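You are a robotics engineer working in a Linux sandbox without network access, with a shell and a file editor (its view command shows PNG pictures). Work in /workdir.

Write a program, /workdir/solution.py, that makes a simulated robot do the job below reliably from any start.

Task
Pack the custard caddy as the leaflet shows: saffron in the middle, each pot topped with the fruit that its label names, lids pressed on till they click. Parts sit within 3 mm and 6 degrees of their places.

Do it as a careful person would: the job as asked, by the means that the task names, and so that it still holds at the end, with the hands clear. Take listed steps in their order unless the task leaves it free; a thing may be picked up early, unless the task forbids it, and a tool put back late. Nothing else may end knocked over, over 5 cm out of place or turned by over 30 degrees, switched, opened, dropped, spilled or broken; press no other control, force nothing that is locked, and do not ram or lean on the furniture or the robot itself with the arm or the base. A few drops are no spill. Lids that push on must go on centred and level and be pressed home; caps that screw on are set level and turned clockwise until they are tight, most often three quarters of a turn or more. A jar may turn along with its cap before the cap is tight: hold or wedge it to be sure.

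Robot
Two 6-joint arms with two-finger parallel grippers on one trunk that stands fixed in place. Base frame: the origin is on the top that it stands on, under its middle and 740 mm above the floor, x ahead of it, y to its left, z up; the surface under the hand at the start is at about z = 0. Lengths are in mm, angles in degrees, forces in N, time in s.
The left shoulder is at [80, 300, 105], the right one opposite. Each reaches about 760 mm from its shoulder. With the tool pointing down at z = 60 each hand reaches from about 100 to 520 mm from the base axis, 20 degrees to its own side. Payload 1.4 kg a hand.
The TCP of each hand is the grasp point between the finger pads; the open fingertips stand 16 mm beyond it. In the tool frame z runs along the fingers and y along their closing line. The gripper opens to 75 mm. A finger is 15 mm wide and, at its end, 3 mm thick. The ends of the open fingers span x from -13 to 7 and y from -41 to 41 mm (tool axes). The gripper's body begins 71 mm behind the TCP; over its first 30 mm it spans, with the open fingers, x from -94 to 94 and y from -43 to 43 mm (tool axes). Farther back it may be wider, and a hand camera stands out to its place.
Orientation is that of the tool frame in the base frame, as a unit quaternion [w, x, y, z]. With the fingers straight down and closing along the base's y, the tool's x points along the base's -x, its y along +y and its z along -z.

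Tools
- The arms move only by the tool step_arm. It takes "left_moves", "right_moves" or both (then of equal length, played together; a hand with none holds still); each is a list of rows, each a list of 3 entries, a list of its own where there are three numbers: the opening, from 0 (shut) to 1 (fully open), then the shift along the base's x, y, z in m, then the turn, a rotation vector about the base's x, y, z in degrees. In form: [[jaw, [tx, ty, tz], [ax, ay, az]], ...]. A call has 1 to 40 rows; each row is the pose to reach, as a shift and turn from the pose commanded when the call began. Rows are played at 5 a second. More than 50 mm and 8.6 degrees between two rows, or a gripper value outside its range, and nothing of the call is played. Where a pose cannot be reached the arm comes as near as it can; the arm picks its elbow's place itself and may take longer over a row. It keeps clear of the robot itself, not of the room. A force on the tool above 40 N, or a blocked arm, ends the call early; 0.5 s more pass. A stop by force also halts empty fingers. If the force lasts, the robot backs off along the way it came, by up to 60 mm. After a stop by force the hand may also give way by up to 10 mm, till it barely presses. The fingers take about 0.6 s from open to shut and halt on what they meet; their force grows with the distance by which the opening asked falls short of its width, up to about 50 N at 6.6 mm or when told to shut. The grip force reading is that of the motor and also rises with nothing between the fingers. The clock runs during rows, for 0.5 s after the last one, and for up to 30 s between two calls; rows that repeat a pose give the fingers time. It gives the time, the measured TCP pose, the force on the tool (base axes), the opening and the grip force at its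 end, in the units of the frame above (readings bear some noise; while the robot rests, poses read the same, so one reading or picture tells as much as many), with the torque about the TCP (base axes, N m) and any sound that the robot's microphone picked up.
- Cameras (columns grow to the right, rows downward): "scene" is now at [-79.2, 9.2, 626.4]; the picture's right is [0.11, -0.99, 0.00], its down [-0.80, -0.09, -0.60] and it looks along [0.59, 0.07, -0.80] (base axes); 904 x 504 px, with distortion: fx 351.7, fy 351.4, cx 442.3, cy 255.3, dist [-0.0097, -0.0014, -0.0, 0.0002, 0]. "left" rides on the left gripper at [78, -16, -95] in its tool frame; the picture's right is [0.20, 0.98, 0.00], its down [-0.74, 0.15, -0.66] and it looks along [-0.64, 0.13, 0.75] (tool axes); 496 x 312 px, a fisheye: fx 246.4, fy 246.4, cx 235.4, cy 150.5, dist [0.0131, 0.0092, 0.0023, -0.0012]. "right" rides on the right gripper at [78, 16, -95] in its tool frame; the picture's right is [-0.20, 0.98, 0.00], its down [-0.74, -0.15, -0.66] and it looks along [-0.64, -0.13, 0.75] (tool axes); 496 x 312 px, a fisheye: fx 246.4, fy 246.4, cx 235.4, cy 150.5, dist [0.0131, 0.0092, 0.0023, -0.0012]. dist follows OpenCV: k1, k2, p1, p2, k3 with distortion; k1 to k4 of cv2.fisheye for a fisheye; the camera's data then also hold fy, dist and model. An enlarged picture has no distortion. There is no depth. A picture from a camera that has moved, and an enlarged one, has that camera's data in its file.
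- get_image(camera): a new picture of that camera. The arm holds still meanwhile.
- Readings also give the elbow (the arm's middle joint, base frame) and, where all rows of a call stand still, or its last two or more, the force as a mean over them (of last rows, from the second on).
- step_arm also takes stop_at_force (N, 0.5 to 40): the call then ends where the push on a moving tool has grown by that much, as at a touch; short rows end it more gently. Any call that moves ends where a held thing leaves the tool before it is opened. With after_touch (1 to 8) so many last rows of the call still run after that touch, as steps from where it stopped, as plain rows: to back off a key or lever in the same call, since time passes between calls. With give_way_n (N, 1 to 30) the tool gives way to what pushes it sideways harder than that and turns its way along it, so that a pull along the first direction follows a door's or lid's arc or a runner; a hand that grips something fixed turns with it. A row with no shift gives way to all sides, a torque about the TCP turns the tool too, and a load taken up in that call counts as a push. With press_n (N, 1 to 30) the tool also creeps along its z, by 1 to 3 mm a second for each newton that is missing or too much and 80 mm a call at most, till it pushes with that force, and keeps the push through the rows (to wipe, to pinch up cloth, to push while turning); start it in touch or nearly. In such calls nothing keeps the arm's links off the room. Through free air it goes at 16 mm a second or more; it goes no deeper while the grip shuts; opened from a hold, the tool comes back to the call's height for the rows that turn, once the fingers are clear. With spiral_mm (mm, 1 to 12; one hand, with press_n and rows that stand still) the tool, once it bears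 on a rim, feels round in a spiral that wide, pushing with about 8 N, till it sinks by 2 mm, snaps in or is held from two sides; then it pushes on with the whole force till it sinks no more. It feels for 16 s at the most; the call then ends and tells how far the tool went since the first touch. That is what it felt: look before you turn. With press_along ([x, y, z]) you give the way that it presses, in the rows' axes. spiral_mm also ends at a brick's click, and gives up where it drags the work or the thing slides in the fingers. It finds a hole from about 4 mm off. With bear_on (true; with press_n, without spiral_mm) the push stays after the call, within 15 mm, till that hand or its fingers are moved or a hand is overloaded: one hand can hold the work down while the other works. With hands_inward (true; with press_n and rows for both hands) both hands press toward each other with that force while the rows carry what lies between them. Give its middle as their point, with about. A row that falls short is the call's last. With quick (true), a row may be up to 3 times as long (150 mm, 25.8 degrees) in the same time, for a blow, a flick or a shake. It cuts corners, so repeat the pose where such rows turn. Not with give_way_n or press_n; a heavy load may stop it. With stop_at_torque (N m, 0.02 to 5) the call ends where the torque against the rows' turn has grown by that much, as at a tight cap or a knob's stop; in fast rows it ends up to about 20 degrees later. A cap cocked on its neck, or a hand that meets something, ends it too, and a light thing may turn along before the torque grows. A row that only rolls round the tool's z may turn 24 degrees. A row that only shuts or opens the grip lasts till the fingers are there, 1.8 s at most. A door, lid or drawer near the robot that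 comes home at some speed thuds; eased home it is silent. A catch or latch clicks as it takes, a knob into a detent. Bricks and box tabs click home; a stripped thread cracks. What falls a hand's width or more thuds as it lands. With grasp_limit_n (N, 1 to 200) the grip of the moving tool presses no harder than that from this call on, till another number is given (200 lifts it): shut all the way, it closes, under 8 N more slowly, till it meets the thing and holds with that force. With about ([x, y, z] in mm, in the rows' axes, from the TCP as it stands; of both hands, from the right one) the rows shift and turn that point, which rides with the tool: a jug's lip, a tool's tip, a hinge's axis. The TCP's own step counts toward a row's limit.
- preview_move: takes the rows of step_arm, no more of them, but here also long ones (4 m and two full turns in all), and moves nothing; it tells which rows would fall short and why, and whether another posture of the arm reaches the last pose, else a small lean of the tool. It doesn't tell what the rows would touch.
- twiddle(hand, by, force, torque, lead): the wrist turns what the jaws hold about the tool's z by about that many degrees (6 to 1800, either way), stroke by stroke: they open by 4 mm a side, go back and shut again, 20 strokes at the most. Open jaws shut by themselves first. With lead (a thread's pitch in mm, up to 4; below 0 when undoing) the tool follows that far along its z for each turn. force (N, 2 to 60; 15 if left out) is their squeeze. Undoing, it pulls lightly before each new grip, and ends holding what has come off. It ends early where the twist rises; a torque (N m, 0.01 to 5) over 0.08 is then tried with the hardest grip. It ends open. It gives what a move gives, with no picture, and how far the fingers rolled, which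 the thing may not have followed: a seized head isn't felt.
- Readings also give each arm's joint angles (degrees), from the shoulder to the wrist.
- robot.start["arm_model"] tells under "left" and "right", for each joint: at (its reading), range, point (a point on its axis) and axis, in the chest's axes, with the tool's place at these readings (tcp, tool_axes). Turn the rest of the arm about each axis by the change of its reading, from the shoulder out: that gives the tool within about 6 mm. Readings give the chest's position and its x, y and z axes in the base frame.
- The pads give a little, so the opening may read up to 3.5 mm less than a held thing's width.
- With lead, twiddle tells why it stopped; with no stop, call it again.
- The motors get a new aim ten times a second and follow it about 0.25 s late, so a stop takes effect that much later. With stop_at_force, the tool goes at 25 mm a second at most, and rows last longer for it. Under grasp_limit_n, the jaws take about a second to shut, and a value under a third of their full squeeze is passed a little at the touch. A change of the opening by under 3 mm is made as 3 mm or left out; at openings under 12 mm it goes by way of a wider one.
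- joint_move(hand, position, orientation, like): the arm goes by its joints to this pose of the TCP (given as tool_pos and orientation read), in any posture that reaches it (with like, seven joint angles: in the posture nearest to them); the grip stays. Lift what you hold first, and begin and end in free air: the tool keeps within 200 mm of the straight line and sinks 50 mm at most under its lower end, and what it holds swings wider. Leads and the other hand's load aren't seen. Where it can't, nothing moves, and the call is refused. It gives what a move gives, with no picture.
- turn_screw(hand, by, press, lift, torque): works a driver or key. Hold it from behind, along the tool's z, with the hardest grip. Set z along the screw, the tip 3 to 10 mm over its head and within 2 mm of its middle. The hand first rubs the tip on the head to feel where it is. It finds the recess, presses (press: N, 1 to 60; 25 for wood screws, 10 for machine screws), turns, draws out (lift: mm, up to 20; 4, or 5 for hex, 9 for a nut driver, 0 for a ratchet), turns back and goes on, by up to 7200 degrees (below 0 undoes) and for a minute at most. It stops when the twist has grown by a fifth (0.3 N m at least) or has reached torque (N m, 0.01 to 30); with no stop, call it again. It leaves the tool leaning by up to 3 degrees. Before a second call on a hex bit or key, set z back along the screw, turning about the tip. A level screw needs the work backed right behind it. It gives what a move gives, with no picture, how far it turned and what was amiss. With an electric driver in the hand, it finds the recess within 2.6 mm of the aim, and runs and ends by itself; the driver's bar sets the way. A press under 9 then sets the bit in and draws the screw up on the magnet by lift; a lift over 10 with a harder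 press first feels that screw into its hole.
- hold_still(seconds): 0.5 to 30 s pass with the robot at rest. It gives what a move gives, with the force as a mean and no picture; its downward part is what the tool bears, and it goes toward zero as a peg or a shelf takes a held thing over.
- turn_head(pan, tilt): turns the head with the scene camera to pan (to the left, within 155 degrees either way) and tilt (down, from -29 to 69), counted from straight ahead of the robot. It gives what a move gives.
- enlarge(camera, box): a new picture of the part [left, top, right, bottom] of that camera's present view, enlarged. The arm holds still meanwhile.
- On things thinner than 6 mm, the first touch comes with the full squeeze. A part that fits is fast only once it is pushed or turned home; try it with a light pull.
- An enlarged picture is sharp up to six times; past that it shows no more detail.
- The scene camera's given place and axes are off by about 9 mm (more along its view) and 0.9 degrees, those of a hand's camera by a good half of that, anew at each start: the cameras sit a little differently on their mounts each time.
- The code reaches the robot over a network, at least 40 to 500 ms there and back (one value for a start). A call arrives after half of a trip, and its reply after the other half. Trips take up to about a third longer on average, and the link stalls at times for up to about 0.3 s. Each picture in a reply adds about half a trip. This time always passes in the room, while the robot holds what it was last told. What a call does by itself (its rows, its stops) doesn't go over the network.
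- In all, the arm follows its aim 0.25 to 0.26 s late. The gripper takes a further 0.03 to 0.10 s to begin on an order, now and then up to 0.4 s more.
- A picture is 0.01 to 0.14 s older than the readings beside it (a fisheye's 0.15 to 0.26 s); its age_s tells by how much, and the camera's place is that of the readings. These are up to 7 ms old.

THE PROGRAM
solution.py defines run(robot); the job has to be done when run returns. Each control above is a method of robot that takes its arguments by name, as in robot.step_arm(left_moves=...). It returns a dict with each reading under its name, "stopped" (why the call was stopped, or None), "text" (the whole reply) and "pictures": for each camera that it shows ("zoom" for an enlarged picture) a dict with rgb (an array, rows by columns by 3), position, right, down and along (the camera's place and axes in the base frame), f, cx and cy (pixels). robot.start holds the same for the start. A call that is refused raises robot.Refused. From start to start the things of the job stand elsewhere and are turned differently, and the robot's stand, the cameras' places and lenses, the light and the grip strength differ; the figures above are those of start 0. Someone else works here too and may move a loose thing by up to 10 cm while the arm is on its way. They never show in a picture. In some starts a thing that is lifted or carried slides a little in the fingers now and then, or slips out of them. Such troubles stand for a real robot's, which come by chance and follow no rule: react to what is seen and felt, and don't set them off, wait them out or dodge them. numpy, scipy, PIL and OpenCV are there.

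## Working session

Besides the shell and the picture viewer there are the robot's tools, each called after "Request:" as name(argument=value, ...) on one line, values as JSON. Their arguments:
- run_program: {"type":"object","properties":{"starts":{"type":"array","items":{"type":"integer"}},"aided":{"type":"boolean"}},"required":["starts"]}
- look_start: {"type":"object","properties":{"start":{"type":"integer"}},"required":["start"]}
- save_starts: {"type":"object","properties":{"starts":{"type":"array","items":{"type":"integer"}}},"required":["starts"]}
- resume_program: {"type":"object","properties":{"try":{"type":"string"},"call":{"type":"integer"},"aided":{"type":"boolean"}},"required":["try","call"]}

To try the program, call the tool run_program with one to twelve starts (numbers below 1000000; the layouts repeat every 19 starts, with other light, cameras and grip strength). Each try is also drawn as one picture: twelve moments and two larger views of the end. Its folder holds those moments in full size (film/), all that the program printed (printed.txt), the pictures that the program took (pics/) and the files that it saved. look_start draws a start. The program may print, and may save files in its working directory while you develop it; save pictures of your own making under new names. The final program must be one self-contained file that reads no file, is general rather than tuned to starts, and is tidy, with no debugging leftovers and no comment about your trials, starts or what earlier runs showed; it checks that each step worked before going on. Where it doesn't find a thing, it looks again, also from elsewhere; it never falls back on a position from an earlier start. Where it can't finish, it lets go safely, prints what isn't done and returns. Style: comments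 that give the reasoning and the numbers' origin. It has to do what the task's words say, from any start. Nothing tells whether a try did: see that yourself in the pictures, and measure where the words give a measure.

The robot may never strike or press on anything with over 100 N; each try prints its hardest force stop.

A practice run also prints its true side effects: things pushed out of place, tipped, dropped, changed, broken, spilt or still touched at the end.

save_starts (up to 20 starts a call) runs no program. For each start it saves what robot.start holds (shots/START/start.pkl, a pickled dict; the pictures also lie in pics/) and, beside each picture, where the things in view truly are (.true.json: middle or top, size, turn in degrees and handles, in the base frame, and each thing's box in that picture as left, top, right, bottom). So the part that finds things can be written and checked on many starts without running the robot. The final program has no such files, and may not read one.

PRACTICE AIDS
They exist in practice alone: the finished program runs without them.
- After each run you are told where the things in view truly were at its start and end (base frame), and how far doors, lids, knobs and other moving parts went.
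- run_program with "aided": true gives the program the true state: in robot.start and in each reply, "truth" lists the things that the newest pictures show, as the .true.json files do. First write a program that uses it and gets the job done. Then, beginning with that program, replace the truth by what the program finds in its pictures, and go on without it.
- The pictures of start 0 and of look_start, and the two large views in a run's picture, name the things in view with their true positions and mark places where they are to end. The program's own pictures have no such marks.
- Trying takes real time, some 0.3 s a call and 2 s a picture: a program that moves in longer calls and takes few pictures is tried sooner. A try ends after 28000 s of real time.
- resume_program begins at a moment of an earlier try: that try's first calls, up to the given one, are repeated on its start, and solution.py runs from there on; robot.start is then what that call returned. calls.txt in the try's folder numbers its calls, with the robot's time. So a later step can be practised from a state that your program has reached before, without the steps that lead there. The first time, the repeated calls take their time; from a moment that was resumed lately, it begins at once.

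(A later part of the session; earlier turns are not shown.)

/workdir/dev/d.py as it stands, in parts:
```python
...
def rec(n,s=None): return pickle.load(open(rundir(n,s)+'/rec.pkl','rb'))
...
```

Request:
run_program(starts=[213,214,215,216,217,218,219,220,221,222,223,224], aided=true)

```text
start 213: the program ran to its end; ended at 754 s after 490 calls; force stops 0; side effects: none; picture: runs/032_start213/film.png
truly, at the start (base frame, mm): custard caddy middle [362.0, -56.0, 15.0], turned -93.0 degrees; saffron tin middle [372.0, 399.0, 20.0], turned 7.0 degrees; custard pot middle [252.0, 318.0, 37.0], turned 38.0 degrees; custard pot middle [318.0, 221.0, 37.0], turned 90.0 degrees; custard pot middle [447.0, 324.0, 37.0], turned 102.0 degrees; custard pot middle [409.0, 197.0, 37.0], turned -148.0 degrees; ripe strawberry middle [188.0, -218.0, 14.0], turned 104.0 degrees; seedless grape middle [479.0, -416.0, 21.0], turned 100.0 degrees; apple piece middle [445.0, -478.0, 11.0], turned -21.0 degrees; banana slice middle [468.0, 76.0, 14.0], turned 175.0 degrees; dome lid middle [314.0, -361.0, 32.0], turned 70.0 degrees; dome lid middle [327.0, -477.0, 22.0], turned 154.0 degrees; dome lid middle [423.0, -311.0, 32.0], turned 90.0 degrees; dome lid middle [377.0, -216.0, 32.0], turned 169.0 degrees; lid board middle [373.0, -315.0, 5.0], turned -90.0 degrees; pot board middle [368.0, 225.0, 5.0], turned -90.0 degrees
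truly, at the end (base frame, mm): custard caddy middle [362.0, -56.0, 15.0], turned -93.0 degrees; saffron tin middle [365.0, -57.0, 31.0], turned -63.0 degrees; custard pot middle [316.0, -4.0, 38.0], turned 139.0 degrees; custard pot middle [416.0, -9.0, 38.0], turned 105.0 degrees; custard pot middle [411.0, -109.0, 38.0], turned 98.0 degrees; custard pot middle [311.0, -104.0, 38.0], turned 133.0 degrees; ripe strawberry middle [317.0, -3.0, 69.0], turned -92.0 degrees; seedless grape middle [311.0, -103.0, 66.0], turned 90.0 degrees; apple piece middle [417.0, -9.0, 66.0], turned -93.0 degrees; banana slice middle [411.0, -107.0, 63.0], turned 106.0 degrees; dome lid middle [411.0, -109.0, 79.0], turned 56.0 degrees; dome lid middle [311.0, -104.0, 79.0], turned 139.0 degrees; dome lid middle [316.0, -4.0, 79.0], turned 107.0 degrees; dome lid middle [416.0, -9.0, 79.0], turned -104.0 degrees; lid board middle [376.0, -316.0, 5.0], turned -89.0 degrees; pot board middle [368.0, 225.0, 5.0], turned -90.0 degrees
Starting afresh: the pot slipped out of the fingers.
The caddy is packed.
calls 490 real 1258 cpu 76

start 214: the program ran to its end; ended at 894 s after 490 calls; force stops 0; side effects: none; picture: runs/032_start214/film.png
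truly, at the start (base frame, mm): custard caddy middle [325.0, -50.0, 15.0], turned 1.0 degrees; saffron tin middle [216.0, 181.0, 20.0], turned -86.0 degrees; custard pot middle [362.0, 351.0, 37.0], turned -8.0 degrees; custard pot middle [318.0, 221.0, 37.0], turned 90.0 degrees; custard pot middle [511.0, 275.0, 32.0], turned 11.0 degrees; custard pot middle [418.0, 221.0, 37.0], turned 90.0 degrees; ripe strawberry middle [283.0, -241.0, 24.0], turned 88.0 degrees; seedless grape middle [463.0, -196.0, 11.0], turned 17.0 degrees; apple piece middle [200.0, -253.0, 11.0], turned 83.0 degrees; banana slice middle [253.0, 296.0, 18.0], turned -17.0 degrees; dome lid middle [322.0, -338.0, 32.0], turned -166.0 degrees; dome lid middle [240.0, -471.0, 27.0], turned -130.0 degrees; dome lid middle [410.0, -331.0, 32.0], turned 88.0 degrees; dome lid middle [453.0, -436.0, 32.0], turned 27.0 degrees; lid board middle [360.0, -334.0, 5.0], turned -92.0 degrees; pot board middle [368.0, 225.0, 5.0], turned -90.0 degrees
truly, at the end (base frame, mm): custard caddy middle [325.0, -50.0, 15.0], turned 1.0 degrees; saffron tin middle [324.0, -48.0, 31.0], turned -146.0 degrees; custard pot middle [374.0, 3.0, 38.0], turned -3.0 degrees; custard pot middle [375.0, -97.0, 38.0], turned 100.0 degrees; custard pot middle [274.0, 2.0, 38.0], turned -15.0 degrees; custard pot middle [275.0, -98.0, 38.0], turned 75.0 degrees; ripe strawberry middle [276.0, -97.0, 69.0], turned 0.0 degrees; seedless grape middle [376.0, -97.0, 66.0], turned 7.0 degrees; apple piece middle [275.0, 1.0, 66.0], turned 1.0 degrees; banana slice middle [374.0, 2.0, 63.0], turned -33.0 degrees; dome lid middle [375.0, -96.0, 80.0], turned 180.0 degrees; dome lid middle [374.0, 3.0, 79.0], turned 37.0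 degrees; dome lid middle [273.0, 2.0, 80.0], turned 107.0 degrees; dome lid middle [275.0, -98.0, 79.0], turned 27.0 degrees; lid board middle [360.0, -334.0, 5.0], turned -92.0 degrees; pot board middle [368.0, 225.0, 5.0], turned -90.0 degrees
The caddy is packed.
calls 490 real 1354 cpu 74

start 215: the program ran to its end; ended at 946 s after 557 calls; force stops 0; side effects: none; picture: runs/032_start215/film.png
truly, at the start (base frame, mm): custard caddy middle [364.0, 85.0, 15.0], turned -84.0 degrees; saffron tin middle [454.0, -62.0, 30.0], turned -4.0 degrees; custard pot middle [289.0, 553.0, 27.0], turned 175.0 degrees; custard pot middle [318.0, 387.0, 37.0], turned -10.0 degrees; custard pot middle [394.0, 554.0, 27.0], turned 20.0 degrees; custard pot middle [422.0, 413.0, 37.0], turned -113.0 degrees; ripe strawberry middle [199.0, -100.0, 14.0], turned -5.0 degrees; seedless grape middle [373.0, 226.0, 11.0], turned -179.0 degrees; apple piece middle [498.0, -217.0, 18.0], turned 18.0 degrees; banana slice middle [231.0, 454.0, 14.0], turned -94.0 degrees; dome lid middle [337.0, -214.0, 32.0], turned -105.0 degrees; dome lid middle [351.0, -362.0, 22.0], turned 58.0 degrees; dome lid middle [418.0, -171.0, 32.0], turned 90.0 degrees; dome lid middle [491.0, -310.0, 27.0], turned -68.0 degrees; lemon wedge middle [368.0, 283.0, 20.0], turned 175.0 degrees; pot board middle [368.0, 375.0, 5.0], turned -90.0 degrees
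truly, at the end (base frame, mm): custard caddy middle [364.0, 85.0, 15.0], turned -84.0 degrees; saffron tin middle [366.0, 86.0, 31.0], turned 17.0 degrees; custard pot middle [411.0, 140.0, 38.0], turned 171.0 degrees; custard pot middle [422.0, 41.0, 38.0], turned -63.0 degrees; custard pot middle [311.0, 131.0, 38.0], turned -9.0 degrees; custard pot middle [321.0, 31.0, 38.0], turned -171.0 degrees; ripe strawberry middle [312.0, 130.0, 69.0], turned -80.0 degrees; seedless grape middle [323.0, 31.0, 66.0], turned -150.0 degrees; apple piece middle [413.0, 141.0, 66.0], turned -84.0 degrees; banana slice middle [422.0, 40.0, 63.0], turned -12.0 degrees; dome lid middle [311.0, 131.0, 79.0], turned -89.0 degrees; dome lid middle [321.0, 31.0, 79.0], turned 64.0 degrees; dome lid middle [422.0, 41.0, 79.0], turned 86.0 degrees; dome lid middle [411.0, 140.0, 79.0], turned 22.0 degrees; pot board middle [368.0, 375.0, 5.0], turned -90.0 degrees; lemon wedge middle [368.0, 283.0, 20.0], turned 175.0 degrees
Starting afresh: the pot isn't where it was.
The caddy is packed.
calls 557 real 1414 cpu 103

start 216: the program ran to its end; ended at 781 s after 478 calls; force stops 0; side effects: none; picture: runs/032_start216/film.png
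truly, at the start (base frame, mm): custard caddy middle [317.0, 50.0, 15.0], turned -90.0 degrees; saffron tin middle [211.0, 299.0, 30.0], turned 140.0 degrees; custard pot middle [362.0, 453.0, 37.0], turned -159.0 degrees; custard pot middle [280.0, 331.0, 37.0], turned 90.0 degrees; custard pot middle [471.0, 351.0, 32.0], turned -100.0 degrees; custard pot middle [372.0, 362.0, 37.0], turned 7.0 degrees; ripe strawberry middle [140.0, -117.0, 14.0], turned -11.0 degrees; seedless grape middle [279.0, -403.0, 11.0], turned -22.0 degrees; apple piece middle [367.0, -116.0, 21.0], turned -113.0 degrees; banana slice middle [169.0, 134.0, 8.0], turned -58.0 degrees; dome lid middle [267.0, -269.0, 32.0], turned 90.0 degrees; dome lid middle [362.0, -370.0, 27.0], turned 149.0 degrees; dome lid middle [367.0, -211.0, 32.0], turned 87.0 degrees; dome lid middle [467.0, -281.0, 22.0], turned -19.0 degrees; lemon wedge middle [329.0, 242.0, 20.0], turned 175.0 degrees; pot board middle [330.0, 335.0, 5.0], turned -90.0 degrees
truly, at the end (base frame, mm): custard caddy middle [318.0, 50.0, 15.0], turned -90.0 degrees; saffron tin middle [320.0, 50.0, 31.0], turned 50.0 degrees; custard pot middle [270.0, 0.0, 38.0], turned 170.0 degrees; custard pot middle [370.0, -1.0, 38.0], turned 94.0 degrees; custard pot middle [270.0, 101.0, 38.0], turned -125.0 degrees; custard pot middle [370.0, 100.0, 38.0], turned 23.0 degrees; ripe strawberry middle [270.0, 100.0, 69.0], turned -85.0 degrees; seedless grape middle [271.0, 0.0, 66.0], turned 14.0 degrees; apple piece middle [370.0, 98.0, 66.0], turned -89.0 degrees; banana slice middle [371.0, 0.0, 63.0], turned -13.0 degrees; dome lid middle [370.0, -1.0, 79.0], turned 75.0 degrees; dome lid middle [370.0, 100.0, 79.0],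 turned -67.0 degrees; dome lid middle [270.0, 101.0, 80.0], turned 88.0 degrees; dome lid middle [270.0, 0.0, 80.0], turned 21.0 degrees; pot board middle [330.0, 335.0, 5.0], turned -90.0 degrees; lemon wedge middle [329.0, 242.0, 20.0], turned 175.0 degrees
The caddy is packed.
calls 478 real 1277 cpu 62

start 217: the program ran to its end; ended at 908 s after 500 calls; force stops 0; side effects: none; picture: runs/032_start217/film.png
truly, at the start (base frame, mm): custard caddy middle [363.0, -29.0, 15.0], turned 1.0 degrees; saffron tin middle [509.0, 297.0, 20.0], turned -161.0 degrees; custard pot middle [447.0, 157.0, 37.0], turned 18.0 degrees; custard pot middle [318.0, 254.0, 37.0], turned 87.0 degrees; custard pot middle [286.0, 382.0, 37.0], turned -11.0 degrees; custard pot middle [418.0, 249.0, 37.0], turned 87.0 degrees; ripe strawberry middle [288.0, -235.0, 24.0], turned 90.0 degrees; seedless grape middle [500.0, -413.0, 11.0], turned 84.0 degrees; apple piece middle [413.0, -386.0, 21.0], turned -88.0 degrees; banana slice middle [234.0, 219.0, 13.0], turned -95.0 degrees; dome lid middle [318.0, -321.0, 32.0], turned 90.0 degrees; dome lid middle [287.0, -420.0, 32.0], turned 175.0 degrees; dome lid middle [395.0, -315.0, 32.0], turned 7.0 degrees; dome lid middle [202.0, -189.0, 22.0], turned -160.0 degrees; pot board middle [368.0, 256.0, 5.0], turned -93.0 degrees; lid board middle [368.0, -325.0, 5.0], turned -90.0 degrees
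truly, at the end (base frame, mm): custard caddy middle [363.0, -29.0, 15.0], turned 1.0 degrees; saffron tin middle [364.0, -27.0, 31.0], turned 150.0 degrees; custard pot middle [412.0, 24.0, 38.0], turned 28.0 degrees; custard pot middle [414.0, -77.0, 38.0], turned 82.0 degrees; custard pot middle [312.0, 23.0, 38.0], turned -25.0 degrees; custard pot middle [314.0, -77.0, 38.0], turned 78.0 degrees; ripe strawberry middle [313.0, -77.0, 69.0], turned 134.0 degrees; seedless grape middle [415.0, -76.0, 66.0], turned 135.0 degrees; apple piece middle [313.0, 23.0, 66.0], turned 0.0 degrees; banana slice middle [413.0, 24.0, 63.0], turned -17.0 degrees; dome lid middle [312.0, 23.0, 79.0], turned 110.0 degrees; dome lid middle [314.0, -77.0, 79.0], turned 165.0 degrees; dome lid middle [414.0, -76.0, 80.0], turned -7.0 degrees; dome lid middle [412.0, 24.0, 80.0], turned 136.0 degrees; lid board middle [368.0, -325.0, 5.0], turned -90.0 degrees; pot board middle [368.0, 256.0, 5.0], turned -93.0 degrees
The caddy is packed.
calls 500 real 1328 cpu 58

start 218: the program ran to its end; ended at 726 s after 475 calls; force stops 0; side effects: none; picture: runs/032_start218/film.png
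truly, at the start (base frame, mm): custard caddy middle [339.0, 13.0, 15.0], turned -90.0 degrees; saffron tin middle [512.0, 404.0, 24.0], turned 45.0 degrees; custard pot middle [299.0, 411.0, 37.0], turned -40.0 degrees; custard pot middle [316.0, 276.0, 37.0], turned 83.0 degrees; custard pot middle [220.0, 318.0, 27.0], turned -143.0 degrees; custard pot middle [415.0, 264.0, 37.0], turned 83.0 degrees; ripe strawberry middle [288.0, -185.0, 24.0], turned 90.0 degrees; seedless grape middle [520.0, -265.0, 11.0], turned -58.0 degrees; apple piece middle [238.0, -250.0, 17.0], turned 59.0 degrees; banana slice middle [288.0, -133.0, 13.0], turned 29.0 degrees; dome lid middle [318.0, -271.0, 32.0], turned 90.0 degrees; dome lid middle [369.0, -451.0, 22.0], turned -117.0 degrees; dome lid middle [424.0, -232.0, 32.0], turned -3.0 degrees; dome lid middle [468.0, -384.0, 32.0], turned -151.0 degrees; pot board middle [366.0, 274.0, 5.0], turned -97.0 degrees; lid board middle [368.0, -275.0, 5.0], turned -90.0 degrees
truly, at the end (base frame, mm): custard caddy middle [339.0, 13.0, 15.0], turned -90.0 degrees; saffron tin middle [341.0, 12.0, 31.0], turned -29.0 degrees; custard pot middle [391.0, 63.0, 38.0], turned -46.0 degrees; custard pot middle [391.0, -37.0, 38.0], turned 83.0 degrees; custard pot middle [291.0, 63.0, 38.0], turned -142.0 degrees; custard pot middle [291.0, -37.0, 38.0], turned 81.0 degrees; ripe strawberry middle [297.0, 60.0, 69.0], turned -84.0 degrees; seedless grape middle [291.0, -37.0, 66.0], turned 20.0 degrees; apple piece middle [393.0, 63.0, 66.0], turned -89.0 degrees; banana slice middle [275.0, -379.0, 18.0], turned -59.0 degrees; dome lid middle [318.0, -271.0, 32.0], turned 90.0 degrees; dome lid middle [369.0, -451.0,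 22.0], turned -117.0 degrees; dome lid middle [424.0, -232.0, 32.0], turned -3.0 degrees; dome lid middle [468.0, -384.0, 32.0], turned -151.0 degrees; lid board middle [368.0, -275.0, 5.0], turned -90.0 degrees; pot board middle [366.0, 274.0, 5.0], turned -97.0 degrees
Starting afresh: the banana slipped out of the fingers.
Starting afresh: no banana is in sight.
Starting afresh: something is in the fingers' way at the banana.
Starting afresh: the banana can't be gripped.
Starting afresh: the banana can't be gripped.
Starting afresh: the banana can't be gripped.
Starting afresh: the banana can't be gripped.
Starting afresh: the banana can't be gripped.
Starting afresh: the banana can't be gripped.
Starting afresh: the banana can't be gripped.
Not done: the banana at the banana well, the lid at the apple well, the lid at the banana well, the lid at the strawberry well, the lid at the grape well.
calls 475 real 1374 cpu 142

start 219: the program ran to its end; ended at 772 s after 507 calls; force stops 0; side effects: none; picture: runs/032_start219/film.png
truly, at the start (base frame, mm): custard caddy middle [334.0, 102.0, 15.0], turned -89.0 degrees; saffron tin middle [271.0, 307.0, 30.0], turned -114.0 degrees; custard pot middle [220.0, 404.0, 27.0], turned -126.0 degrees; custard pot middle [319.0, 380.0, 37.0], turned 85.0 degrees; custard pot middle [415.0, 527.0, 32.0], turned -121.0 degrees; custard pot middle [426.0, 399.0, 37.0], turned 22.0 degrees; ripe strawberry middle [191.0, -17.0, 14.0], turned -44.0 degrees; seedless grape middle [387.0, -65.0, 11.0], turned -41.0 degrees; apple piece middle [247.0, -123.0, 16.0], turned 59.0 degrees; banana slice middle [243.0, 513.0, 8.0], turned -12.0 degrees; dome lid middle [329.0, -184.0, 32.0], turned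 84.0 degrees; dome lid middle [287.0, -366.0, 26.0], turned 55.0 degrees; dome lid middle [422.0, -270.0, 32.0], turned -55.0 degrees; dome lid middle [434.0, -384.0, 22.0], turned -138.0 degrees; lemon wedge middle [361.0, 287.0, 20.0], turned 170.0 degrees; pot board middle [369.0, 379.0, 5.0], turned -95.0 degrees
truly, at the end (base frame, mm): custard caddy middle [334.0, 102.0, 15.0], turned -89.0 degrees; saffron tin middle [336.0, 102.0, 31.0], turned 66.0 degrees; custard pot middle [287.0, 51.0, 38.0], turned -1.0 degrees; custard pot middle [388.0, 52.0, 38.0], turned 20.0 degrees; custard pot middle [286.0, 152.0, 38.0], turned 150.0 degrees; custard pot middle [386.0, 153.0, 38.0], turned -28.0 degrees; ripe strawberry middle [287.0, 151.0, 69.0], turned -85.0 degrees; seedless grape middle [288.0, 51.0, 66.0], turned -74.0 degrees; apple piece middle [387.0, 153.0, 66.0], turned -89.0 degrees; banana slice middle [389.0, 53.0, 63.0], turned -51.0 degrees; dome lid middle [286.0, 152.0, 80.0], turned 84.0 degrees; dome lid middle [386.0, 153.0, 79.0], turned -159.0 degrees; dome lid middle [388.0, 52.0, 79.0], turned -65.0 degrees; dome lid middle [287.0, 51.0, 79.0], turned -129.0 degrees; lemon wedge middle [361.0, 287.0, 20.0], turned 170.0 degrees; pot board middle [369.0, 379.0, 5.0], turned -95.0 degrees
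The caddy is packed.
calls 507 real 1384 cpu 76

start 220: the program ran to its end; ended at 775 s after 473 calls; force stops 0; side effects: none; picture: runs/032_start220/film.png
truly, at the start (base frame, mm): custard caddy middle [367.0, 0.0, 15.0], turned -90.0 degrees; saffron tin middle [458.0, 384.0, 30.0], turned -99.0 degrees; custard pot middle [535.0, 261.0, 27.0], turned 66.0 degrees; custard pot middle [312.0, 290.0, 37.0], turned -174.0 degrees; custard pot middle [227.0, 160.0, 32.0], turned -63.0 degrees; custard pot middle [418.0, 271.0, 37.0], turned 90.0 degrees; ripe strawberry middle [225.0, -89.0, 14.0], turned 18.0 degrees; seedless grape middle [468.0, -125.0, 11.0], turned 169.0 degrees; apple piece middle [431.0, -427.0, 11.0], turned 94.0 degrees; banana slice middle [218.0, 271.0, 8.0], turned 165.0 degrees; dome lid middle [318.0, -271.0, 32.0], turned 90.0 degrees; dome lid middle [517.0, -346.0, 26.0], turned -54.0 degrees; dome lid middle [395.0, -314.0, 32.0], turned 81.0 degrees; dome lid middle [238.0, -424.0, 26.0], turned 61.0 degrees; pot board middle [368.0, 275.0, 5.0], turned -90.0 degrees; lid board middle [368.0, -275.0, 5.0], turned -90.0 degrees
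truly, at the end (base frame, mm): custard caddy middle [368.0, 0.0, 15.0], turned -90.0 degrees; saffron tin middle [369.0, 0.0, 31.0], turned 176.0 degrees; custard pot middle [320.0, 50.0, 38.0], turned 10.0 degrees; custard pot middle [420.0, 50.0, 38.0], turned -114.0 degrees; custard pot middle [419.0, -50.0, 38.0], turned -107.0 degrees; custard pot middle [319.0, -50.0, 38.0], turned 70.0 degrees; ripe strawberry middle [319.0, 51.0, 69.0], turned 38.0 degrees; seedless grape middle [319.0, -51.0, 66.0], turned 125.0 degrees; apple piece middle [421.0, 51.0, 66.0], turned -90.0 degrees; banana slice middle [420.0, -50.0, 63.0], turned 70.0 degrees; dome lid middle [319.0, -50.0, 79.0], turned 75.0 degrees; dome lid middle [420.0, 50.0, 80.0], turned -4.0 degrees; dome lid middle [320.0, 50.0, 79.0], turned -165.0 degrees; dome lid middle [419.0, -50.0, 79.0], turned -74.0 degrees; lid board middle [368.0, -275.0, 5.0], turned -90.0 degrees; pot board middle [368.0, 275.0, 5.0], turned -90.0 degrees
The caddy is packed.
calls 473 real 1321 cpu 82

start 221: the program ran to its end; ended at 995 s after 594 calls; force stops 0; side effects: fc strawberry broken; picture: runs/032_start221/film.png
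truly, at the start (base frame, mm): custard caddy middle [337.0, 98.0, 15.0], turned -103.0 degrees; saffron tin middle [473.0, 261.0, 30.0], turned -128.0 degrees; custard pot middle [307.0, 522.0, 33.0], turned -45.0 degrees; custard pot middle [318.0, 371.0, 37.0], turned 90.0 degrees; custard pot middle [226.0, 388.0, 32.0], turned -6.0 degrees; custard pot middle [420.0, 390.0, 37.0], turned -13.0 degrees; ripe strawberry middle [210.0, -131.0, 14.0], turned 102.0 degrees; seedless grape middle [367.0, -87.0, 21.0], turned 163.0 degrees; apple piece middle [416.0, -273.0, 21.0], turned 21.0 degrees; banana slice middle [214.0, 320.0, 8.0], turned 124.0 degrees; dome lid middle [340.0, -189.0, 32.0], turned -61.0 degrees; dome lid middle [342.0, -320.0, 29.0], turned 130.0 degrees; dome lid middle [422.0, -170.0, 32.0], turned 93.0 degrees; dome lid middle [509.0, -248.0, 29.0], turned 157.0 degrees; lemon wedge middle [368.0, 283.0, 20.0], turned 175.0 degrees; pot board middle [368.0, 375.0, 5.0], turned -90.0 degrees
truly, at the end (base frame, mm): custard caddy middle [337.0, 98.0, 15.0], turned -103.0 degrees; saffron tin middle [339.0, 98.0, 31.0], turned -171.0 degrees; custard pot middle [302.0, 158.0, 38.0], turned -148.0 degrees; custard pot middle [376.0, 38.0, 38.0], turned 97.0 degrees; custard pot middle [399.0, 136.0, 38.0], turned -118.0 degrees; custard pot middle [280.0, 61.0, 38.0], turned -71.0 degrees; ripe strawberry middle [302.0, 155.0, 69.0], turned -108.0 degrees; seedless grape middle [280.0, 61.0, 66.0], turned -130.0 degrees; apple piece middle [400.0, 136.0, 66.0], turned -103.0 degrees; banana slice middle [377.0, 38.0, 63.0], turned 36.0 degrees; dome lid middle [376.0, 38.0, 80.0], turned -73.0 degrees; dome lid middle [399.0, 136.0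, 79.0], turned -119.0 degrees; dome lid middle [280.0, 61.0, 79.0], turned 111.0 degrees; dome lid middle [302.0, 158.0, 80.0], turned -166.0 degrees; pot board middle [368.0, 375.0, 5.0], turned -90.0 degrees; lemon wedge middle [368.0, 282.0, 20.0], turned 175.0 degrees
Starting afresh: the caddy isn't where it was.
Starting afresh: the caddy isn't where it was.
Starting afresh: the caddy isn't where it was.
Starting afresh: the caddy isn't where it was.
The caddy is packed.
calls 594 real 1534 cpu 110

start 222: the program ran to its end; ended at 743 s after 495 calls; force stops 0; side effects: none; picture: runs/032_start222/film.png
truly, at the start (base frame, mm): custard caddy middle [334.0, 35.0, 15.0], turned -96.0 degrees; saffron tin middle [219.0, 225.0, 18.0], turned -82.0 degrees; custard pot middle [323.0, 462.0, 27.0], turned 44.0 degrees; custard pot middle [318.0, 298.0, 37.0], turned 95.0 degrees; custard pot middle [223.0, 332.0, 32.0], turned -24.0 degrees; custard pot middle [400.0, 302.0, 37.0], turned 118.0 degrees; ripe strawberry middle [205.0, -207.0, 14.0], turned -137.0 degrees; seedless grape middle [479.0, -129.0, 11.0], turned 33.0 degrees; apple piece middle [192.0, -135.0, 11.0], turned 126.0 degrees; banana slice middle [449.0, 371.0, 18.0], turned 93.0 degrees; dome lid middle [318.0, -271.0, 32.0], turned 90.0 degrees; dome lid middle [325.0, -437.0, 22.0], turned 93.0 degrees; dome lid middle [418.0, -271.0, 32.0], turned 90.0 degrees; dome lid middle [479.0, -420.0, 27.0], turned 173.0 degrees; pot board middle [368.0, 305.0, 5.0], turned -85.0 degrees; lid board middle [368.0, -275.0, 5.0], turned -90.0 degrees
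truly, at the end (base frame, mm): custard caddy middle [334.0, 35.0, 15.0], turned -96.0 degrees; saffron tin middle [337.0, 34.0, 31.0], turned -4.0 degrees; custard pot middle [281.0, -10.0, 38.0], turned 21.0 degrees; custard pot middle [391.0, 79.0, 38.0], turned 107.0 degrees; custard pot middle [293.0, 90.0, 38.0], turned 90.0 degrees; custard pot middle [380.0, -21.0, 38.0], turned 101.0 degrees; ripe strawberry middle [294.0, 90.0, 69.0], turned -94.0 degrees; seedless grape middle [281.0, -10.0, 66.0], turned 26.0 degrees; apple piece middle [392.0, 79.0, 66.0], turned -95.0 degrees; banana slice middle [381.0, -21.0, 63.0], turned 37.0 degrees; dome lid middle [293.0, 90.0, 79.0], turned 108.0 degrees; dome lid middle [281.0, -10.0, 79.0], turned -180.0 degrees; dome lid middle [380.0, -21.0, 79.0], turned 73.0 degrees; dome lid middle [391.0, 79.0, 79.0], turned -80.0 degrees; lid board middle [368.0, -275.0, 5.0], turned -90.0 degrees; pot board middle [368.0, 305.0, 5.0], turned -85.0 degrees
Starting afresh: the tin isn't where it was.
The caddy is packed.
calls 495 real 1247 cpu 74

start 223: the program ran to its end; ended at 734 s after 413 calls; force stops 0; side effects: fc banana broken; picture: runs/032_start223/film.png
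truly, at the start (base frame, mm): custard caddy middle [346.0, 10.0, 15.0], turned -72.0 degrees; saffron tin middle [370.0, 455.0, 20.0], turned 173.0 degrees; custard pot middle [274.0, 222.0, 37.0], turned 91.0 degrees; custard pot middle [318.0, 303.0, 37.0], turned 90.0 degrees; custard pot middle [526.0, 277.0, 27.0], turned -12.0 degrees; custard pot middle [418.0, 303.0, 37.0], turned 90.0 degrees; ripe strawberry middle [202.0, -156.0, 14.0], turned -143.0 degrees; seedless grape middle [401.0, -371.0, 21.0], turned -175.0 degrees; apple piece middle [512.0, -365.0, 11.0], turned -176.0 degrees; banana slice middle [460.0, 158.0, 14.0], turned 176.0 degrees; dome lid middle [325.0, -278.0, 32.0], turned -76.0 degrees; dome lid middle [521.0, -270.0, 22.0], turned -143.0 degrees; dome lid middle [412.0, -279.0, 32.0], turned 84.0 degrees; dome lid middle [372.0, -452.0, 22.0], turned 40.0 degrees; pot board middle [368.0, 307.0, 5.0], turned -90.0 degrees; lid board middle [363.0, -271.0, 5.0], turned -91.0 degrees
truly, at the end (base frame, mm): custard caddy middle [346.0, 9.0, 15.0], turned -72.0 degrees; saffron tin middle [326.0, -217.0, 30.0], turned 118.0 degrees; custard pot middle [316.0, -53.0, 38.0], turned 93.0 degrees; custard pot middle [380.0, 73.0, 38.0], turned 108.0 degrees; custard pot middle [285.0, 43.0, 38.0], turned -20.0 degrees; custard pot middle [411.0, -22.0, 38.0], turned 62.0 degrees; ripe strawberry middle [202.0, -156.0, 14.0], turned -143.0 degrees; seedless grape middle [401.0, -371.0, 21.0], turned -175.0 degrees; apple piece middle [381.0, 73.0, 66.0], turned -72.0 degrees; banana slice middle [272.0, -179.0, 18.0], turned 96.0 degrees; dome lid middle [325.0, -278.0, 32.0], turned -76.0 degrees; dome lid middle [521.0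, -270.0, 22.0], turned -143.0 degrees; dome lid middle [412.0, -279.0, 32.0], turned 84.0 degrees; dome lid middle [372.0, -452.0, 22.0], turned 40.0 degrees; pot board middle [368.0, 306.0, 5.0], turned -90.0 degrees; lid board middle [363.0, -271.0, 5.0], turned -91.0 degrees
Starting afresh: the banana slipped out of the fingers.
Starting afresh: the banana isn't where it was.
Starting afresh: the banana isn't where it was.
Starting afresh: the banana slipped out of the fingers.
Starting afresh: the banana isn't where it was.
Starting afresh: the banana isn't where it was.
Starting afresh: the banana isn't where it was.
Not done: the banana at the banana well, the strawberry at the strawberry well, the grape at the grape well, the lid at the apple well, the lid at the banana well, the lid at the strawberry well, the lid at the grape well.
calls 413 real 1405 cpu 147

start 224: the program ran to its end; ended at 760 s after 478 calls; force stops 0; side effects: none; picture: runs/032_start224/film.png
truly, at the start (base frame, mm): custard caddy middle [335.0, -2.0, 15.0], turned -98.0 degrees; saffron tin middle [224.0, 179.0, 20.0], turned 83.0 degrees; custard pot middle [276.0, 440.0, 27.0], turned -172.0 degrees; custard pot middle [318.0, 271.0, 37.0], turned 90.0 degrees; custard pot middle [506.0, 282.0, 32.0], turned -33.0 degrees; custard pot middle [399.0, 268.0, 37.0], turned 116.0 degrees; ripe strawberry middle [210.0, -202.0, 14.0], turned 138.0 degrees; seedless grape middle [451.0, -350.0, 21.0], turned -53.0 degrees; apple piece middle [502.0, -389.0, 15.0], turned -103.0 degrees; banana slice middle [261.0, 272.0, 18.0], turned 102.0 degrees; dome lid middle [328.0, -249.0, 32.0], turned -87.0 degrees; dome lid middle [383.0, -414.0, 30.0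], turned -5.0 degrees; dome lid middle [418.0, -271.0, 32.0], turned 90.0 degrees; dome lid middle [525.0, -293.0, 22.0], turned 17.0 degrees; pot board middle [368.0, 275.0, 5.0], turned -90.0 degrees; lid board middle [368.0, -275.0, 5.0], turned -90.0 degrees
truly, at the end (base frame, mm): custard caddy middle [335.0, -2.0, 15.0], turned -98.0 degrees; saffron tin middle [337.0, -3.0, 31.0], turned -69.0 degrees; custard pot middle [379.0, -59.0, 38.0], turned 34.0 degrees; custard pot middle [281.0, -44.0, 38.0], turned -28.0 degrees; custard pot middle [294.0, 54.0, 38.0], turned -71.0 degrees; custard pot middle [393.0, 40.0, 38.0], turned 117.0 degrees; ripe strawberry middle [294.0, 55.0, 69.0], turned -95.0 degrees; seedless grape middle [280.0, -45.0, 66.0], turned 14.0 degrees; apple piece middle [393.0, 41.0, 66.0], turned -97.0 degrees; banana slice middle [380.0, -59.0, 63.0], turned 98.0 degrees; dome lid middle [379.0, -59.0, 80.0], turned -110.0 degrees; dome lid middle [393.0, 40.0, 79.0], turned 117.0 degrees; dome lid middle [294.0, 54.0, 79.0], turned 102.0 degrees; dome lid middle [281.0, -44.0, 80.0], turned 39.0 degrees; pot board middle [368.0, 275.0, 5.0], turned -90.0 degrees; lid board middle [368.0, -275.0, 5.0], turned -90.0 degrees
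The caddy is packed.
calls 478 real 1370 cpu 67
```

```bash
cd /workdir; grep -v "^[0-9]* caddy" runs/032_start218/trace.txt | awk '$1>=205' | cut -c1-230 | head -90
```

```text
207 inspect apple sc 0.90 sh 1.00 d [-0.2 -0.1 -0.2] [ 0.2  0.7 -0. ] tilt 2
207 before grip [ 0.6 -0.3  1.6] [-0.7 -0.9  0.2] F [-0.1, 0.0, 0.8] w 56.2   
208 gripped w 35.6 f 2.8
210 in hand apple sc 0.88 sh 0.86 d [ 0.1 -0.2 -0. ] [ 1.   1.6 -0.3] tilt 3 (0.88 0.89)
212 in hand apple sc 0.84 sh 0.86 d [ 0.1 -0.1  0.1] [-0.1  1.8 -0.1] tilt 0 (0.84 0.91)
215 in hand apple sc 0.95 sh 0.86 d [ 0.1 -0.1 -0.1] [ 0.   2.7 -0.1] tilt 1 (0.95 0.96)
223 down [ 1.1  0.2 -0.1] [ 0.  -0.1  0. ] F [0.1, 0.0, 1.0] w 35.6 5.0  
226 placed apple sc 0.93 sh 1.00 d [1.8 0.1 0.1] [0.  0.6 0.2] tilt 1 (0.93 0.95) TRUE tilt 0 z [55.0, 77.0] local [-50.   51.5  66. ] yaw 1 seen [-50.1  51.9  65.9] yaw 0
230 placed apple sc 0.85 sh 1.00 d [ 1.2  0.2 -0. ] [0.5 1.8 0.2] tilt 2 (0.85 0.86) TRUE tilt 0 z [55.0, 77.0] local [-50.   51.5  66. ] yaw 1 seen [-50.2  51.3  65.9] yaw 0
230 plan strawberry strawberry cost 8.4 right final (True, False, 0) lean 15 at [ 276. -191.   25.]
233 inspect strawberry sc 0.74 sh 1.00 d [ 1.4  0.8 -0.6] [ 0.   0.  -5.4] tilt 0
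235 inspect strawberry sc 0.82 sh 1.00 d [ 0.3 -0.1  0.8] [0.  0.  2.3] tilt 0
239 inspect strawberry sc 0.85 sh 1.00 d [ 0.1 -0.3 -0.5] [ 0.   0.  -4.1] tilt 0
239 before grip [-0.3  0.5 -1.8] [-0.1  0.  -0.1] F [1.1, 0.8, 0.2] w 49.7   
240 gripped w 29.4 f 2.5
242 in hand strawberry sc 0.91 sh 0.60 d [ 0.5  0.3 -0.1] [-0.  -0.   0.7] tilt 0 (0.91 0.93)
246 in hand strawberry sc 0.94 sh 0.57 d [-0.4 -0.4 -0.1] [0.  0.  0.3] tilt 0 (0.94 0.94)
249 in hand strawberry sc 0.92 sh 0.60 d [-0.5 -0.4 -0.1] [0.  0.  0.3] tilt 0 (0.92 0.93)
253 down [-0.5  0.3  0.8] [0.  0.1 0.3] F [2.7, 1.6, 1.1] w 29.4 1.0  
256 placed strawberry sc 0.84 sh 0.90 d [-0.6 -0.1  0. ] [0.  0.  4.9] tilt 0 (0.84 0.86) TRUE tilt 0 z [55.0, 84.0] local [-50.  -50.5  69. ] yaw 5 seen [-49.2 -50.7  69.8] yaw 5
260 placed strawberry sc 0.78 sh 1.00 d [-0.9  0.9 -0. ] [0.  0.  0.5] tilt 0 (0.78 0.78) TRUE tilt 0 z [55.0, 84.0] local [-50.  -50.5  69. ] yaw 5 seen [-50.1 -50.9  69.8] yaw 6
260 plan banana banana cost 8.2 right final (True, True, 0) lean 15 at [ 276. -140.   12.]
262 inspect banana sc 0.90 sh 1.00 d [ 0.9 -1.1  1.1] [-5.9  8.7 -4.2] tilt 26
264 inspect banana sc 0.89 sh 1.00 d [-0.6  0.5  0.2] [-0.   0.2 -0.1] tilt 26
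269 inspect banana sc 0.86 sh 1.00 d [-0.3  0.1  0. ] [-0.4 -0.2  0.1] tilt 26
269 before grip [ 0.3 -0.6 -0.7] [ 0.3  0.4 -0.2] F [-0.6, -0.5, -0.9] w 49.4   
270 gripped w 24.6 f 1.7
272 in hand banana sc 0.92 sh 0.59 d [-0.4  0.6  0.3] [ 0.3  0.4 -0.2] tilt 26 (0.92 0.93)
274 in hand banana sc 0.70 sh 0.57 d [0.1 0.5 0.5] [ 0.4  0.2 -0. ] tilt 1 (0.70 0.69)
277 in hand banana sc 0.77 sh 0.57 d [0.1 0.5 0.5] [0.4 0.1 0. ] tilt 0 (0.77 0.76)
280 down [ 0.8 -0.   0.7] [ 0.3 -0.3 -0.1] F [0.5, 0.4, 0.6] w 25.1 2.0  
283 placed banana sc 0.78 sh 0.96 d [2.  0.5 0.1] [-0.2  0.3  0. ] tilt 0 (0.78 0.78) TRUE tilt 0 z [55.0, 71.0] local [50.  52.5 63. ] yaw 68 seen [49.5 52.  63.2] yaw 35
284 gripped w 24.0 f 4.5
286 down [ 1.  -0.4 -1.1] [-0.2  0.1 -0.1] F [3.0, 1.5, -0.6] w 24.0 1.5  
289 placed banana sc 0.77 sh 0.94 d [ 1.  -0.3  0. ] [-0.4  0.3 -0. ] tilt 1 (0.77 0.78) TRUE tilt 0 z [55.0, 71.0] local [50.  51.5 63. ] yaw 67 seen [50.3 51.  63.2] yaw 35
293 placed banana sc 0.80 sh 1.00 d [2.4 0.3 0. ] [ 0.1 -0.5 -0. ] tilt 0 (0.80 0.79) TRUE tilt 0 z [55.0, 71.0] local [50.  51.5 63. ] yaw 67 seen [49.7 52.4 63.2] yaw 35
293 plan banana banana cost 11.8 right final (True, True, 2) lean 22 at [383. -46.  64.]
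295 inspect banana sc 0.84 sh 1.00 d [-1.9  1.2 -0. ] [-0.5 -0.2 -0. ] tilt 1
297 inspect banana sc 0.85 sh 1.00 d [ 0.2 -2.5 -0. ] [ 0.2  0.6 -0. ] tilt 0
300 inspect banana sc 0.81 sh 1.00 d [-1.6  0.6 -0. ] [-0.1  0.3 -0. ] tilt 0
304 inspect banana sc 0.78 sh 1.00 d [1.7 0.1 0.2] [ 0.  -0.1 -0. ] tilt 0
308 inspect banana sc 0.86 sh 1.00 d [ 0.6 -1.3  0.1] [-0.   0.4 -0. ] tilt 1
308 before grip [-1.2 -0.6 -1.4] [-0.2 -0.2 -0. ] F [-0.1, -0.3, -0.8] w 37.0   
309 gripped w 24.0 f 4.1
310 slip banana at [381. -46.  64.]: stopped in row 1 (right hand): the held thing left the tool; the commanded pose is now the measured one
310 TROUBLE the banana slipped out of the fingers
321 survey cad[329,5,14] gra[508,-275,11] lem[347,174,20] lid[453,-393,31] lid[353,-459,21] lid[411,-241,31] lid[304,-278,31]
324 fallen banana [ 75. -14.  44.] t105 0.44 1.00 0.75 TRUE 
324 search 
328 fallen banana [41. 13. 46.] t100 0.38 1.00 0.78 TRUE [ 56.  -4. 168.] t45
328 search 
330 search 
332 search 
333 search 
335 search 
337 search 
339 search 
342 search 
344 search 
345 search 
347 search 
349 search 
351 search 
351 TROUBLE no banana is in sight
362 survey cad[329,5,14] gra[507,-275,11] lem[347,174,20] lid[453,-393,31] lid[353,-459,21] lid[411,-241,31] lid[304,-278,31]
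365 fallen banana [-90. -50.  44.] t99 0.48 1.00 0.72 TRUE 
365 search ban[282,93,44]
365 plan banana banana cost 42.6 right final (False, True, 0) lean 68 at [282.  93.  44.]
368 inspect banana sc 0.53 sh 1.00 d [ 1.9 -6.5  0. ] [-14.2   0.8  -7.7] tilt 84
371 inspect banana sc 0.42 sh 1.00 d [-0.9 -1.5 -0. ] [-0.4 -0.1 -1.3] tilt 84
372 inspect banana sc 0.47 sh 1.00 d [-0.5 -6.   0. ] [-0.2  1.   6.2] tilt 84
375 TROUBLE something is in the fingers' way at the banana
386 survey cad[329,5,14] ban[284,82,44] gra[507,-275,11] lem[347,174,20] lid[453,-393,31] lid[353,-459,21] lid[411,-241,31] lid[304,-278,31]
386 plan banana banana cost 37.5 left final (False, True, 3) lean 120 at [284.  82.  44.]
388 inspect banana sc 0.50 sh 1.00 d [ 1.8 -2.8 -0. ] [-14.7   0.3  -1.1] tilt 69
388 plan grape grape cost 7.1 right final (True, True, 0) lean 15 at [ 507. -275.   11.]
391 inspect grape sc 0.85 sh 1.00 d [ 1.1  0.3 -0.9] [0.  0.  9.6] tilt 0
393 inspect grape sc 0.94 sh 1.00 d [-1.  -0.2  1.2] [0.  0.  0.2] tilt 0
397 inspect grape sc 0.97 sh 1.00 d [ 0.1 -0.9  0.1] [ 0.   0.  -1.8] tilt 0
397 before grip [0.7 1.  0.2] [-0.  -0.2 -0. ] F [-0.5, 0.3, 0.8] w 42.7   
398 gripped w 20.5 f 6.8
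400 in hand grape sc 0.84 sh 0.54 d [ 0.3 -0.   0.4] [0.  0.  1.2] tilt 0 (0.84 0.88)
403 in hand grape sc 0.90 sh 0.56 d [0.7 0.3 0.3] [0.  0.  0.8] tilt 0 (0.90 0.95)
406 in hand grape sc 0.88 sh 0.54 d [0.6 0.4 0.3] [0.  0.  0.6] tilt 1 (0.88 0.93)
412 down [-0.   0.6 -0.4] [-0.  -0.   0.5] F [-0.3, -0.4, 0.0] w 20.5 1.0  
415 placed grape sc 0.88 sh 1.00 d [-0.6 -0.  -0. ] [0.  0.  0.9] tilt 0 (0.88 0.88) TRUE tilt 0 z [55.0, 77.0] local [ 50.  -50.5  66. ] yaw 110 seen [ 50.  -50.6  65.9] yaw -74
419 placed grape sc 0.94 sh 1.00 d [-0.   0.5  0. ] [0.  0.  5.4] tilt 0 (0.94 0.94) TRUE tilt 0 z [55.0, 77.0] local [ 50.  -50.5  66. ] yaw 110 seen [ 49.5 -50.1  65.9] yaw -68
419 TROUBLE the banana can't be gripped
430 survey cad[329,5,14] ban[285,80,44] lem[347,174,20] lid[453,-393,31] lid[353,-459,21] lid[411,-241,31] lid[304,-278,31]
430 TROUBLE the banana can't be gripped
```

```bash
cd /workdir && grep -v "^[0-9]* caddy" runs/032_start223/trace.txt | awk '$1>=225' | cut -c1-200 | head -60; cd dev; cat > raw.py <<'EOF'
# raw.py RUN START lo hi : replies
from rp import *
r=rec(int(sys.argv[1]),int(sys.argv[2]))
for k,(name,kw,q) in enumerate(r['log'],1):
    if int(sys.argv[3])<=k<=int(sys.argv[4]):
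        if name=='step_arm':
            side='left' if 'left_moves' in kw else 'right';m=kw[side+'_moves']
            print(k,side,len(m),'jaw %.1f'%(m[-1][0]*75),np.round(np.array(m[-1][1])*1000,1),{a:b for a,b in kw.items() if 'moves' not in a},'->',q[side+'_tool_pos'],'w',q[side+'_gripper_width'],'f',q[side+'_finger_force'],'F',q[side+'_force'],q.get('heard') or '',(q['stopped'] or '')[:70])
        else: print(k,name)
EOF
python3 raw.py 32 218 305 313; cat rp.py | head -30
```

```text
227 inspect apple sc 0.85 sh 1.00 d [-0.6 -1.  -0.1] [ 0.1 -0.2 -0.4] tilt 3
227 before grip [-1.1  1.5  0.6] [0.  0.4 0.5] F [-0.3, 0.0, 0.0] w 45.2   
228 gripped w 35.4 f 6.1
230 in hand apple sc 0.91 sh 0.84 d [0.4 0.1 0.1] [-0.1 -0.7  0.3] tilt 2 (0.91 0.91)
232 in hand apple sc 0.91 sh 0.84 d [0.4 0.1 0.1] [-0.  -0.8  0.2] tilt 1 (0.91 0.91)
235 in hand apple sc 0.91 sh 0.84 d [0.3 0.1 0.2] [-0.1 -0.6  0.2] tilt 0 (0.91 0.89)
239 down [ 0.1  0.  -0.9] [-0.1 -0.1  0. ] F [3.0, -2.4, 1.3] w 35.4 5.0  
242 placed apple sc 0.87 sh 1.00 d [-0.4  0.5  0. ] [-0.4  0.7  0.3] tilt 1 (0.87 0.84) TRUE tilt 0 z [55.0, 77.0] local [-49.1  50.3  66. ] yaw 0 seen [-50.6  49.8  65.9] yaw 0
246 placed apple sc 0.86 sh 1.00 d [-0.6  0.3 -0. ] [0.1 1.2 0. ] tilt 1 (0.86 0.86) TRUE tilt 0 z [55.0, 77.0] local [-49.1  50.3  66. ] yaw 0 seen [-50.5  49.5  65.9] yaw 0
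246 plan banana banana cost 46.9 left final (False, True, 0) lean 75 at [474. 172.  15.]
248 inspect banana sc 0.82 sh 1.00 d [-1.3 -1.3  1.2] [  8.4  -3.1 179.6] tilt 89
251 inspect banana sc 0.42 sh 1.00 d [ 0.6  1.6 -0.3] [-0.5  0.1  0.6] tilt 89
253 inspect banana sc 0.39 sh 1.00 d [ 0.  -0.5  0.6] [-0.4  0.  -0.6] tilt 90
254 inspect banana sc 0.40 sh 1.00 d [ 0.1 -1.   0.4] [-1.3  0.1 -1. ] tilt 90
257 inspect banana sc 0.45 sh 1.00 d [ 0.1  0.5 -0.8] [ 1.7 -0.2  1. ] tilt 89
258 inspect banana sc 0.47 sh 1.00 d [-0.   0.8 -0.8] [ 3.  -0.3  0.4] tilt 87
260 inspect banana sc 0.46 sh 1.00 d [ 0.4 -0.1  0.5] [-1.3  0.1  0.8] tilt 89
260 before grip [ 1.  -1.3  0.7] [ 1.  -0.2 -0.6] F [0.6, 0.2, -0.6] w 49.3   
261 gripped w 26.1 f 1.6
263 in hand banana sc 0.61 sh 0.63 d [-0.4  0.1 -0.9] [ 1.1 -0.1  0.2] tilt 88 (0.61 0.62)
267 slip banana at [213. 164.  16.]: stopped in row 6 (left hand): the held thing left the tool; the commanded pose is now the measured one
267 TROUBLE the banana slipped out of the fingers
278 survey cad[360,24,14] gra[413,-357,21] str[214,-141,15] lem[382,227,20] lid[382,-437,21] lid[533,-257,21] lid[423,-265,31] lid[336,-263,31]
281 search ban[455,96,15]
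281 plan banana banana cost 45.3 left final (False, True, 0) lean 75 at [455.  96.  15.]
283 inspect banana sc 0.13 sh 1.00 d [-2.2  2.4 -0.1] [ 0.1 -0.2 -5. ] tilt 90
283 TROUBLE the banana isn't where it was
294 survey cad[360,24,14] gra[413,-357,21] str[214,-141,15] lem[382,227,20] lid[382,-437,21] lid[533,-257,21] lid[423,-265,31] lid[336,-263,31]
297 fallen banana [-80.   6.  36.] t4 0.48 1.00 0.91 TRUE [-71. -13.  37.] t0
297 search ban[343,101,36]
297 plan banana banana cost 9.7 right final (True, True, 0) lean 15 at [343. 101.  36.]
300 inspect banana sc 0.35 sh 1.00 d [-0.   0.3 -0. ] [-0.8  0.2 -0.1] tilt 4
300 TROUBLE the banana isn't where it was
311 survey cad[360,24,14] gra[413,-357,21] str[214,-141,15] lem[382,227,20] lid[382,-437,21] lid[533,-257,21] lid[423,-265,31] lid[336,-263,31]
314 fallen banana [-79.   1.  36.] t22 0.58 1.00 0.89 TRUE [-71. -12.  37.] t0
314 search ban[339,99,36]
314 plan banana banana cost 12.2 left final (True, True, 0) lean 30 at [339.  99.  36.]
316 inspect banana sc 0.49 sh 1.00 d [ 4.3  2.1 -0.1] [-6.4  0.2  2.8] tilt 26
319 inspect banana sc 0.48 sh 1.00 d [-0.3 -0.7 -0.1] [ 4.4 -3.9 -0.5] tilt 20
322 inspect banana sc 0.59 sh 1.00 d [ 0.2  0.7 -0. ] [ 5.4 -6.7  0. ] tilt 11
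324 inspect banana sc 0.73 sh 1.00 d [ 0.1 -1.5 -0.1] [ 5.2 -4.9 -0.2] tilt 4
326 inspect banana sc 0.58 sh 1.00 d [2.2 1.9 0.5] [ 0.6 -1.5  0. ] tilt 3
326 before grip [-1.7 -1.2 -1.3] [-0.6  1.4  0.1] F [-0.5, 0.8, -0.5] w 48.7   
327 gripped w 27.5 f 1.7
328 slip banana at [348. 103.  67.]: stopped in row 6 (left hand): the held thing left the tool; the commanded pose is now the measured one
328 TROUBLE the banana slipped out of the fingers
339 survey cad[360,24,14] gra[413,-357,21] str[214,-141,15] lem[382,227,20] lid[382,-437,21] lid[533,-257,21] lid[423,-265,31] lid[336,-263,31]
342 fallen banana [-92.  28.  43.] t92 0.50 1.00 0.77 TRUE [-61.  -0. 178.] t55
342 search ban[361,119,43]
342 plan banana banana cost 34.4 left final (False, True, 0) lean 120 at [361. 119.  43.]
344 inspect banana sc 0.19 sh 1.00 d [-6.4  1.4 -0.1] [-0.1 -0.   0.4] tilt 92
344 TROUBLE the banana isn't where it was
355 survey cad[360,24,14] gra[413,-357,21] str[214,-141,15] lem[382,227,20] lid[382,-437,21] lid[533,-257,21] lid[423,-265,31] lid[336,-263,31]
358 fallen banana [-16. -22.  40.] t79 0.82 0.70 0.90 TRUE [ -6. -37.  41.] t90
358 search ban[335,32,40]
358 plan banana banana cost 40.4 right final (False, True, 0) lean 75 at [335.  32.  40.]
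361 inspect banana sc 0.49 sh 1.00 d [ 1.3  1.9 -0. ] [ 5.2 14.  -4.9] tilt 94
364 inspect banana sc 0.43 sh 1.00 d [ 0.4 -1.4 -0. ] [-0.5 -0.4 -4.5] tilt 93
367 inspect banana sc 0.52 sh 1.00 d [-0.1  0.7 -0. ] [ 0.2 -0.2  4.7] tilt 93
371 inspect banana sc 0.43 sh 1.00 d [-0.5 -1.4 -0. ] [0.  0.1 0.3] tilt 93
305 right 8 jaw 37.0 [ 13.2   6.6 -32.6] {} -> [385.4, -43.3, 94.3] w 37.0 f 0.1 F [-0.1, -0.7, -0.3]  
306 right 3 jaw 37.0 [ 0.8 -1.   0.7] {} -> [385.4, -44.4, 93.5] w 37.0 f 0.0 F [0.6, 0.7, 0.9]  
307 right 4 jaw 37.0 [  5.1   1.6 -14.2] {} -> [390.9, -43.8, 80.0] w 37.0 f 0.2 F [-0.1, -0.3, -0.8]  
308 enlarge
309 right 4 jaw 24.0 [ 0.7 -0.3  3.7] {'grasp_limit_n': 3} -> [391.8, -43.6, 80.4] w 24.0 f 4.1 F [0.3, 0.3, 0.1]  
310 right 8 jaw 24.0 [ 0.9 -1.  42.3] {} -> [390.6, -43.3, 81.5] w 24.0 f 4.0 F [0.8, -0.4, -0.4]  stopped in row 1 (right hand): the held thing left the tool; the comma
311 right 10 jaw 24.0 [ 1.  -1.  48.4] {} -> [390.6, -44.2, 130.0] w 24.0 f 4.3 F [-1.3, -1.6, -1.2]  
312 right 15 jaw 24.0 [-133.2 -327.6  202.3] {} -> [259.3, -373.9, 333.8] w 24.0 f 4.5 F [0.8, 1.9, 0.7]  
313 enlarge
from d import *
import sol
PARTS={p.name:p for p in (POT,LID,TIN,BANANA,GRAPE,STRAWBERRY,APPLE,LEMON)}
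def entries(n,s,tag=None,name=None):
    d=rundir(n,s);r=pickle.load(open(d+'/rec.pkl','rb'));out=[];off=next(p['n']-i-1 for i,l in enumerate(r['log']) for p in l[2]['pictures'].values())
    for t,k,nm,e in r['L']:
        if (tag is None or t in tag) and (name is None or nm==name):
            v=mkview(d,k,e['camera'],e['f'],e['centre']);v.hidden=np.unpackbits(e['hidden'])[:v.hidden.size].reshape(v.hidden.shape).copy()
            out.append(dict(e,tag=t,n=k,name=nm,view=v,reply=r['log'][k-1-off][2]))
    return out,r
def st(A,B):
    s=step_between(A,B);return '%s %s'%(s[:3].round(1),(s[3:]/DEG).round(1))
SH={x.name:x for x in (POT,LID,TIN,BANANA,GRAPE,STRAWBERRY,APPLE,LEMON,Board,Leaflet,Post,Plate,Caddy)}
class FakeRobot:
    def __init__(s,start): s.start=start
def job_at(n,s,k):
    d=pickle.load(open(rundir(n,s)+'/state_%04d.pkl'%k,'rb'));j=Job(FakeRobot(d['start']));f=lambda L:[Thing(SH[n],T) for n,T in L]
    j.caddy=Thing(Caddy,d['caddy']);j.fixed=f(d['fixed']);j.loose=f(d['loose']);j.packed={(SH[p],w):Thing(SH[p],T) for p,w,T in d['packed']}
    for a,(e,lead,jaw,c) in zip(j.arms,d['arms']): a.model=ArmModel(a.side,a.model.given_mount,e);a.lead,a.jaw,a.calibrated=lead,jaw,c
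    return j
```

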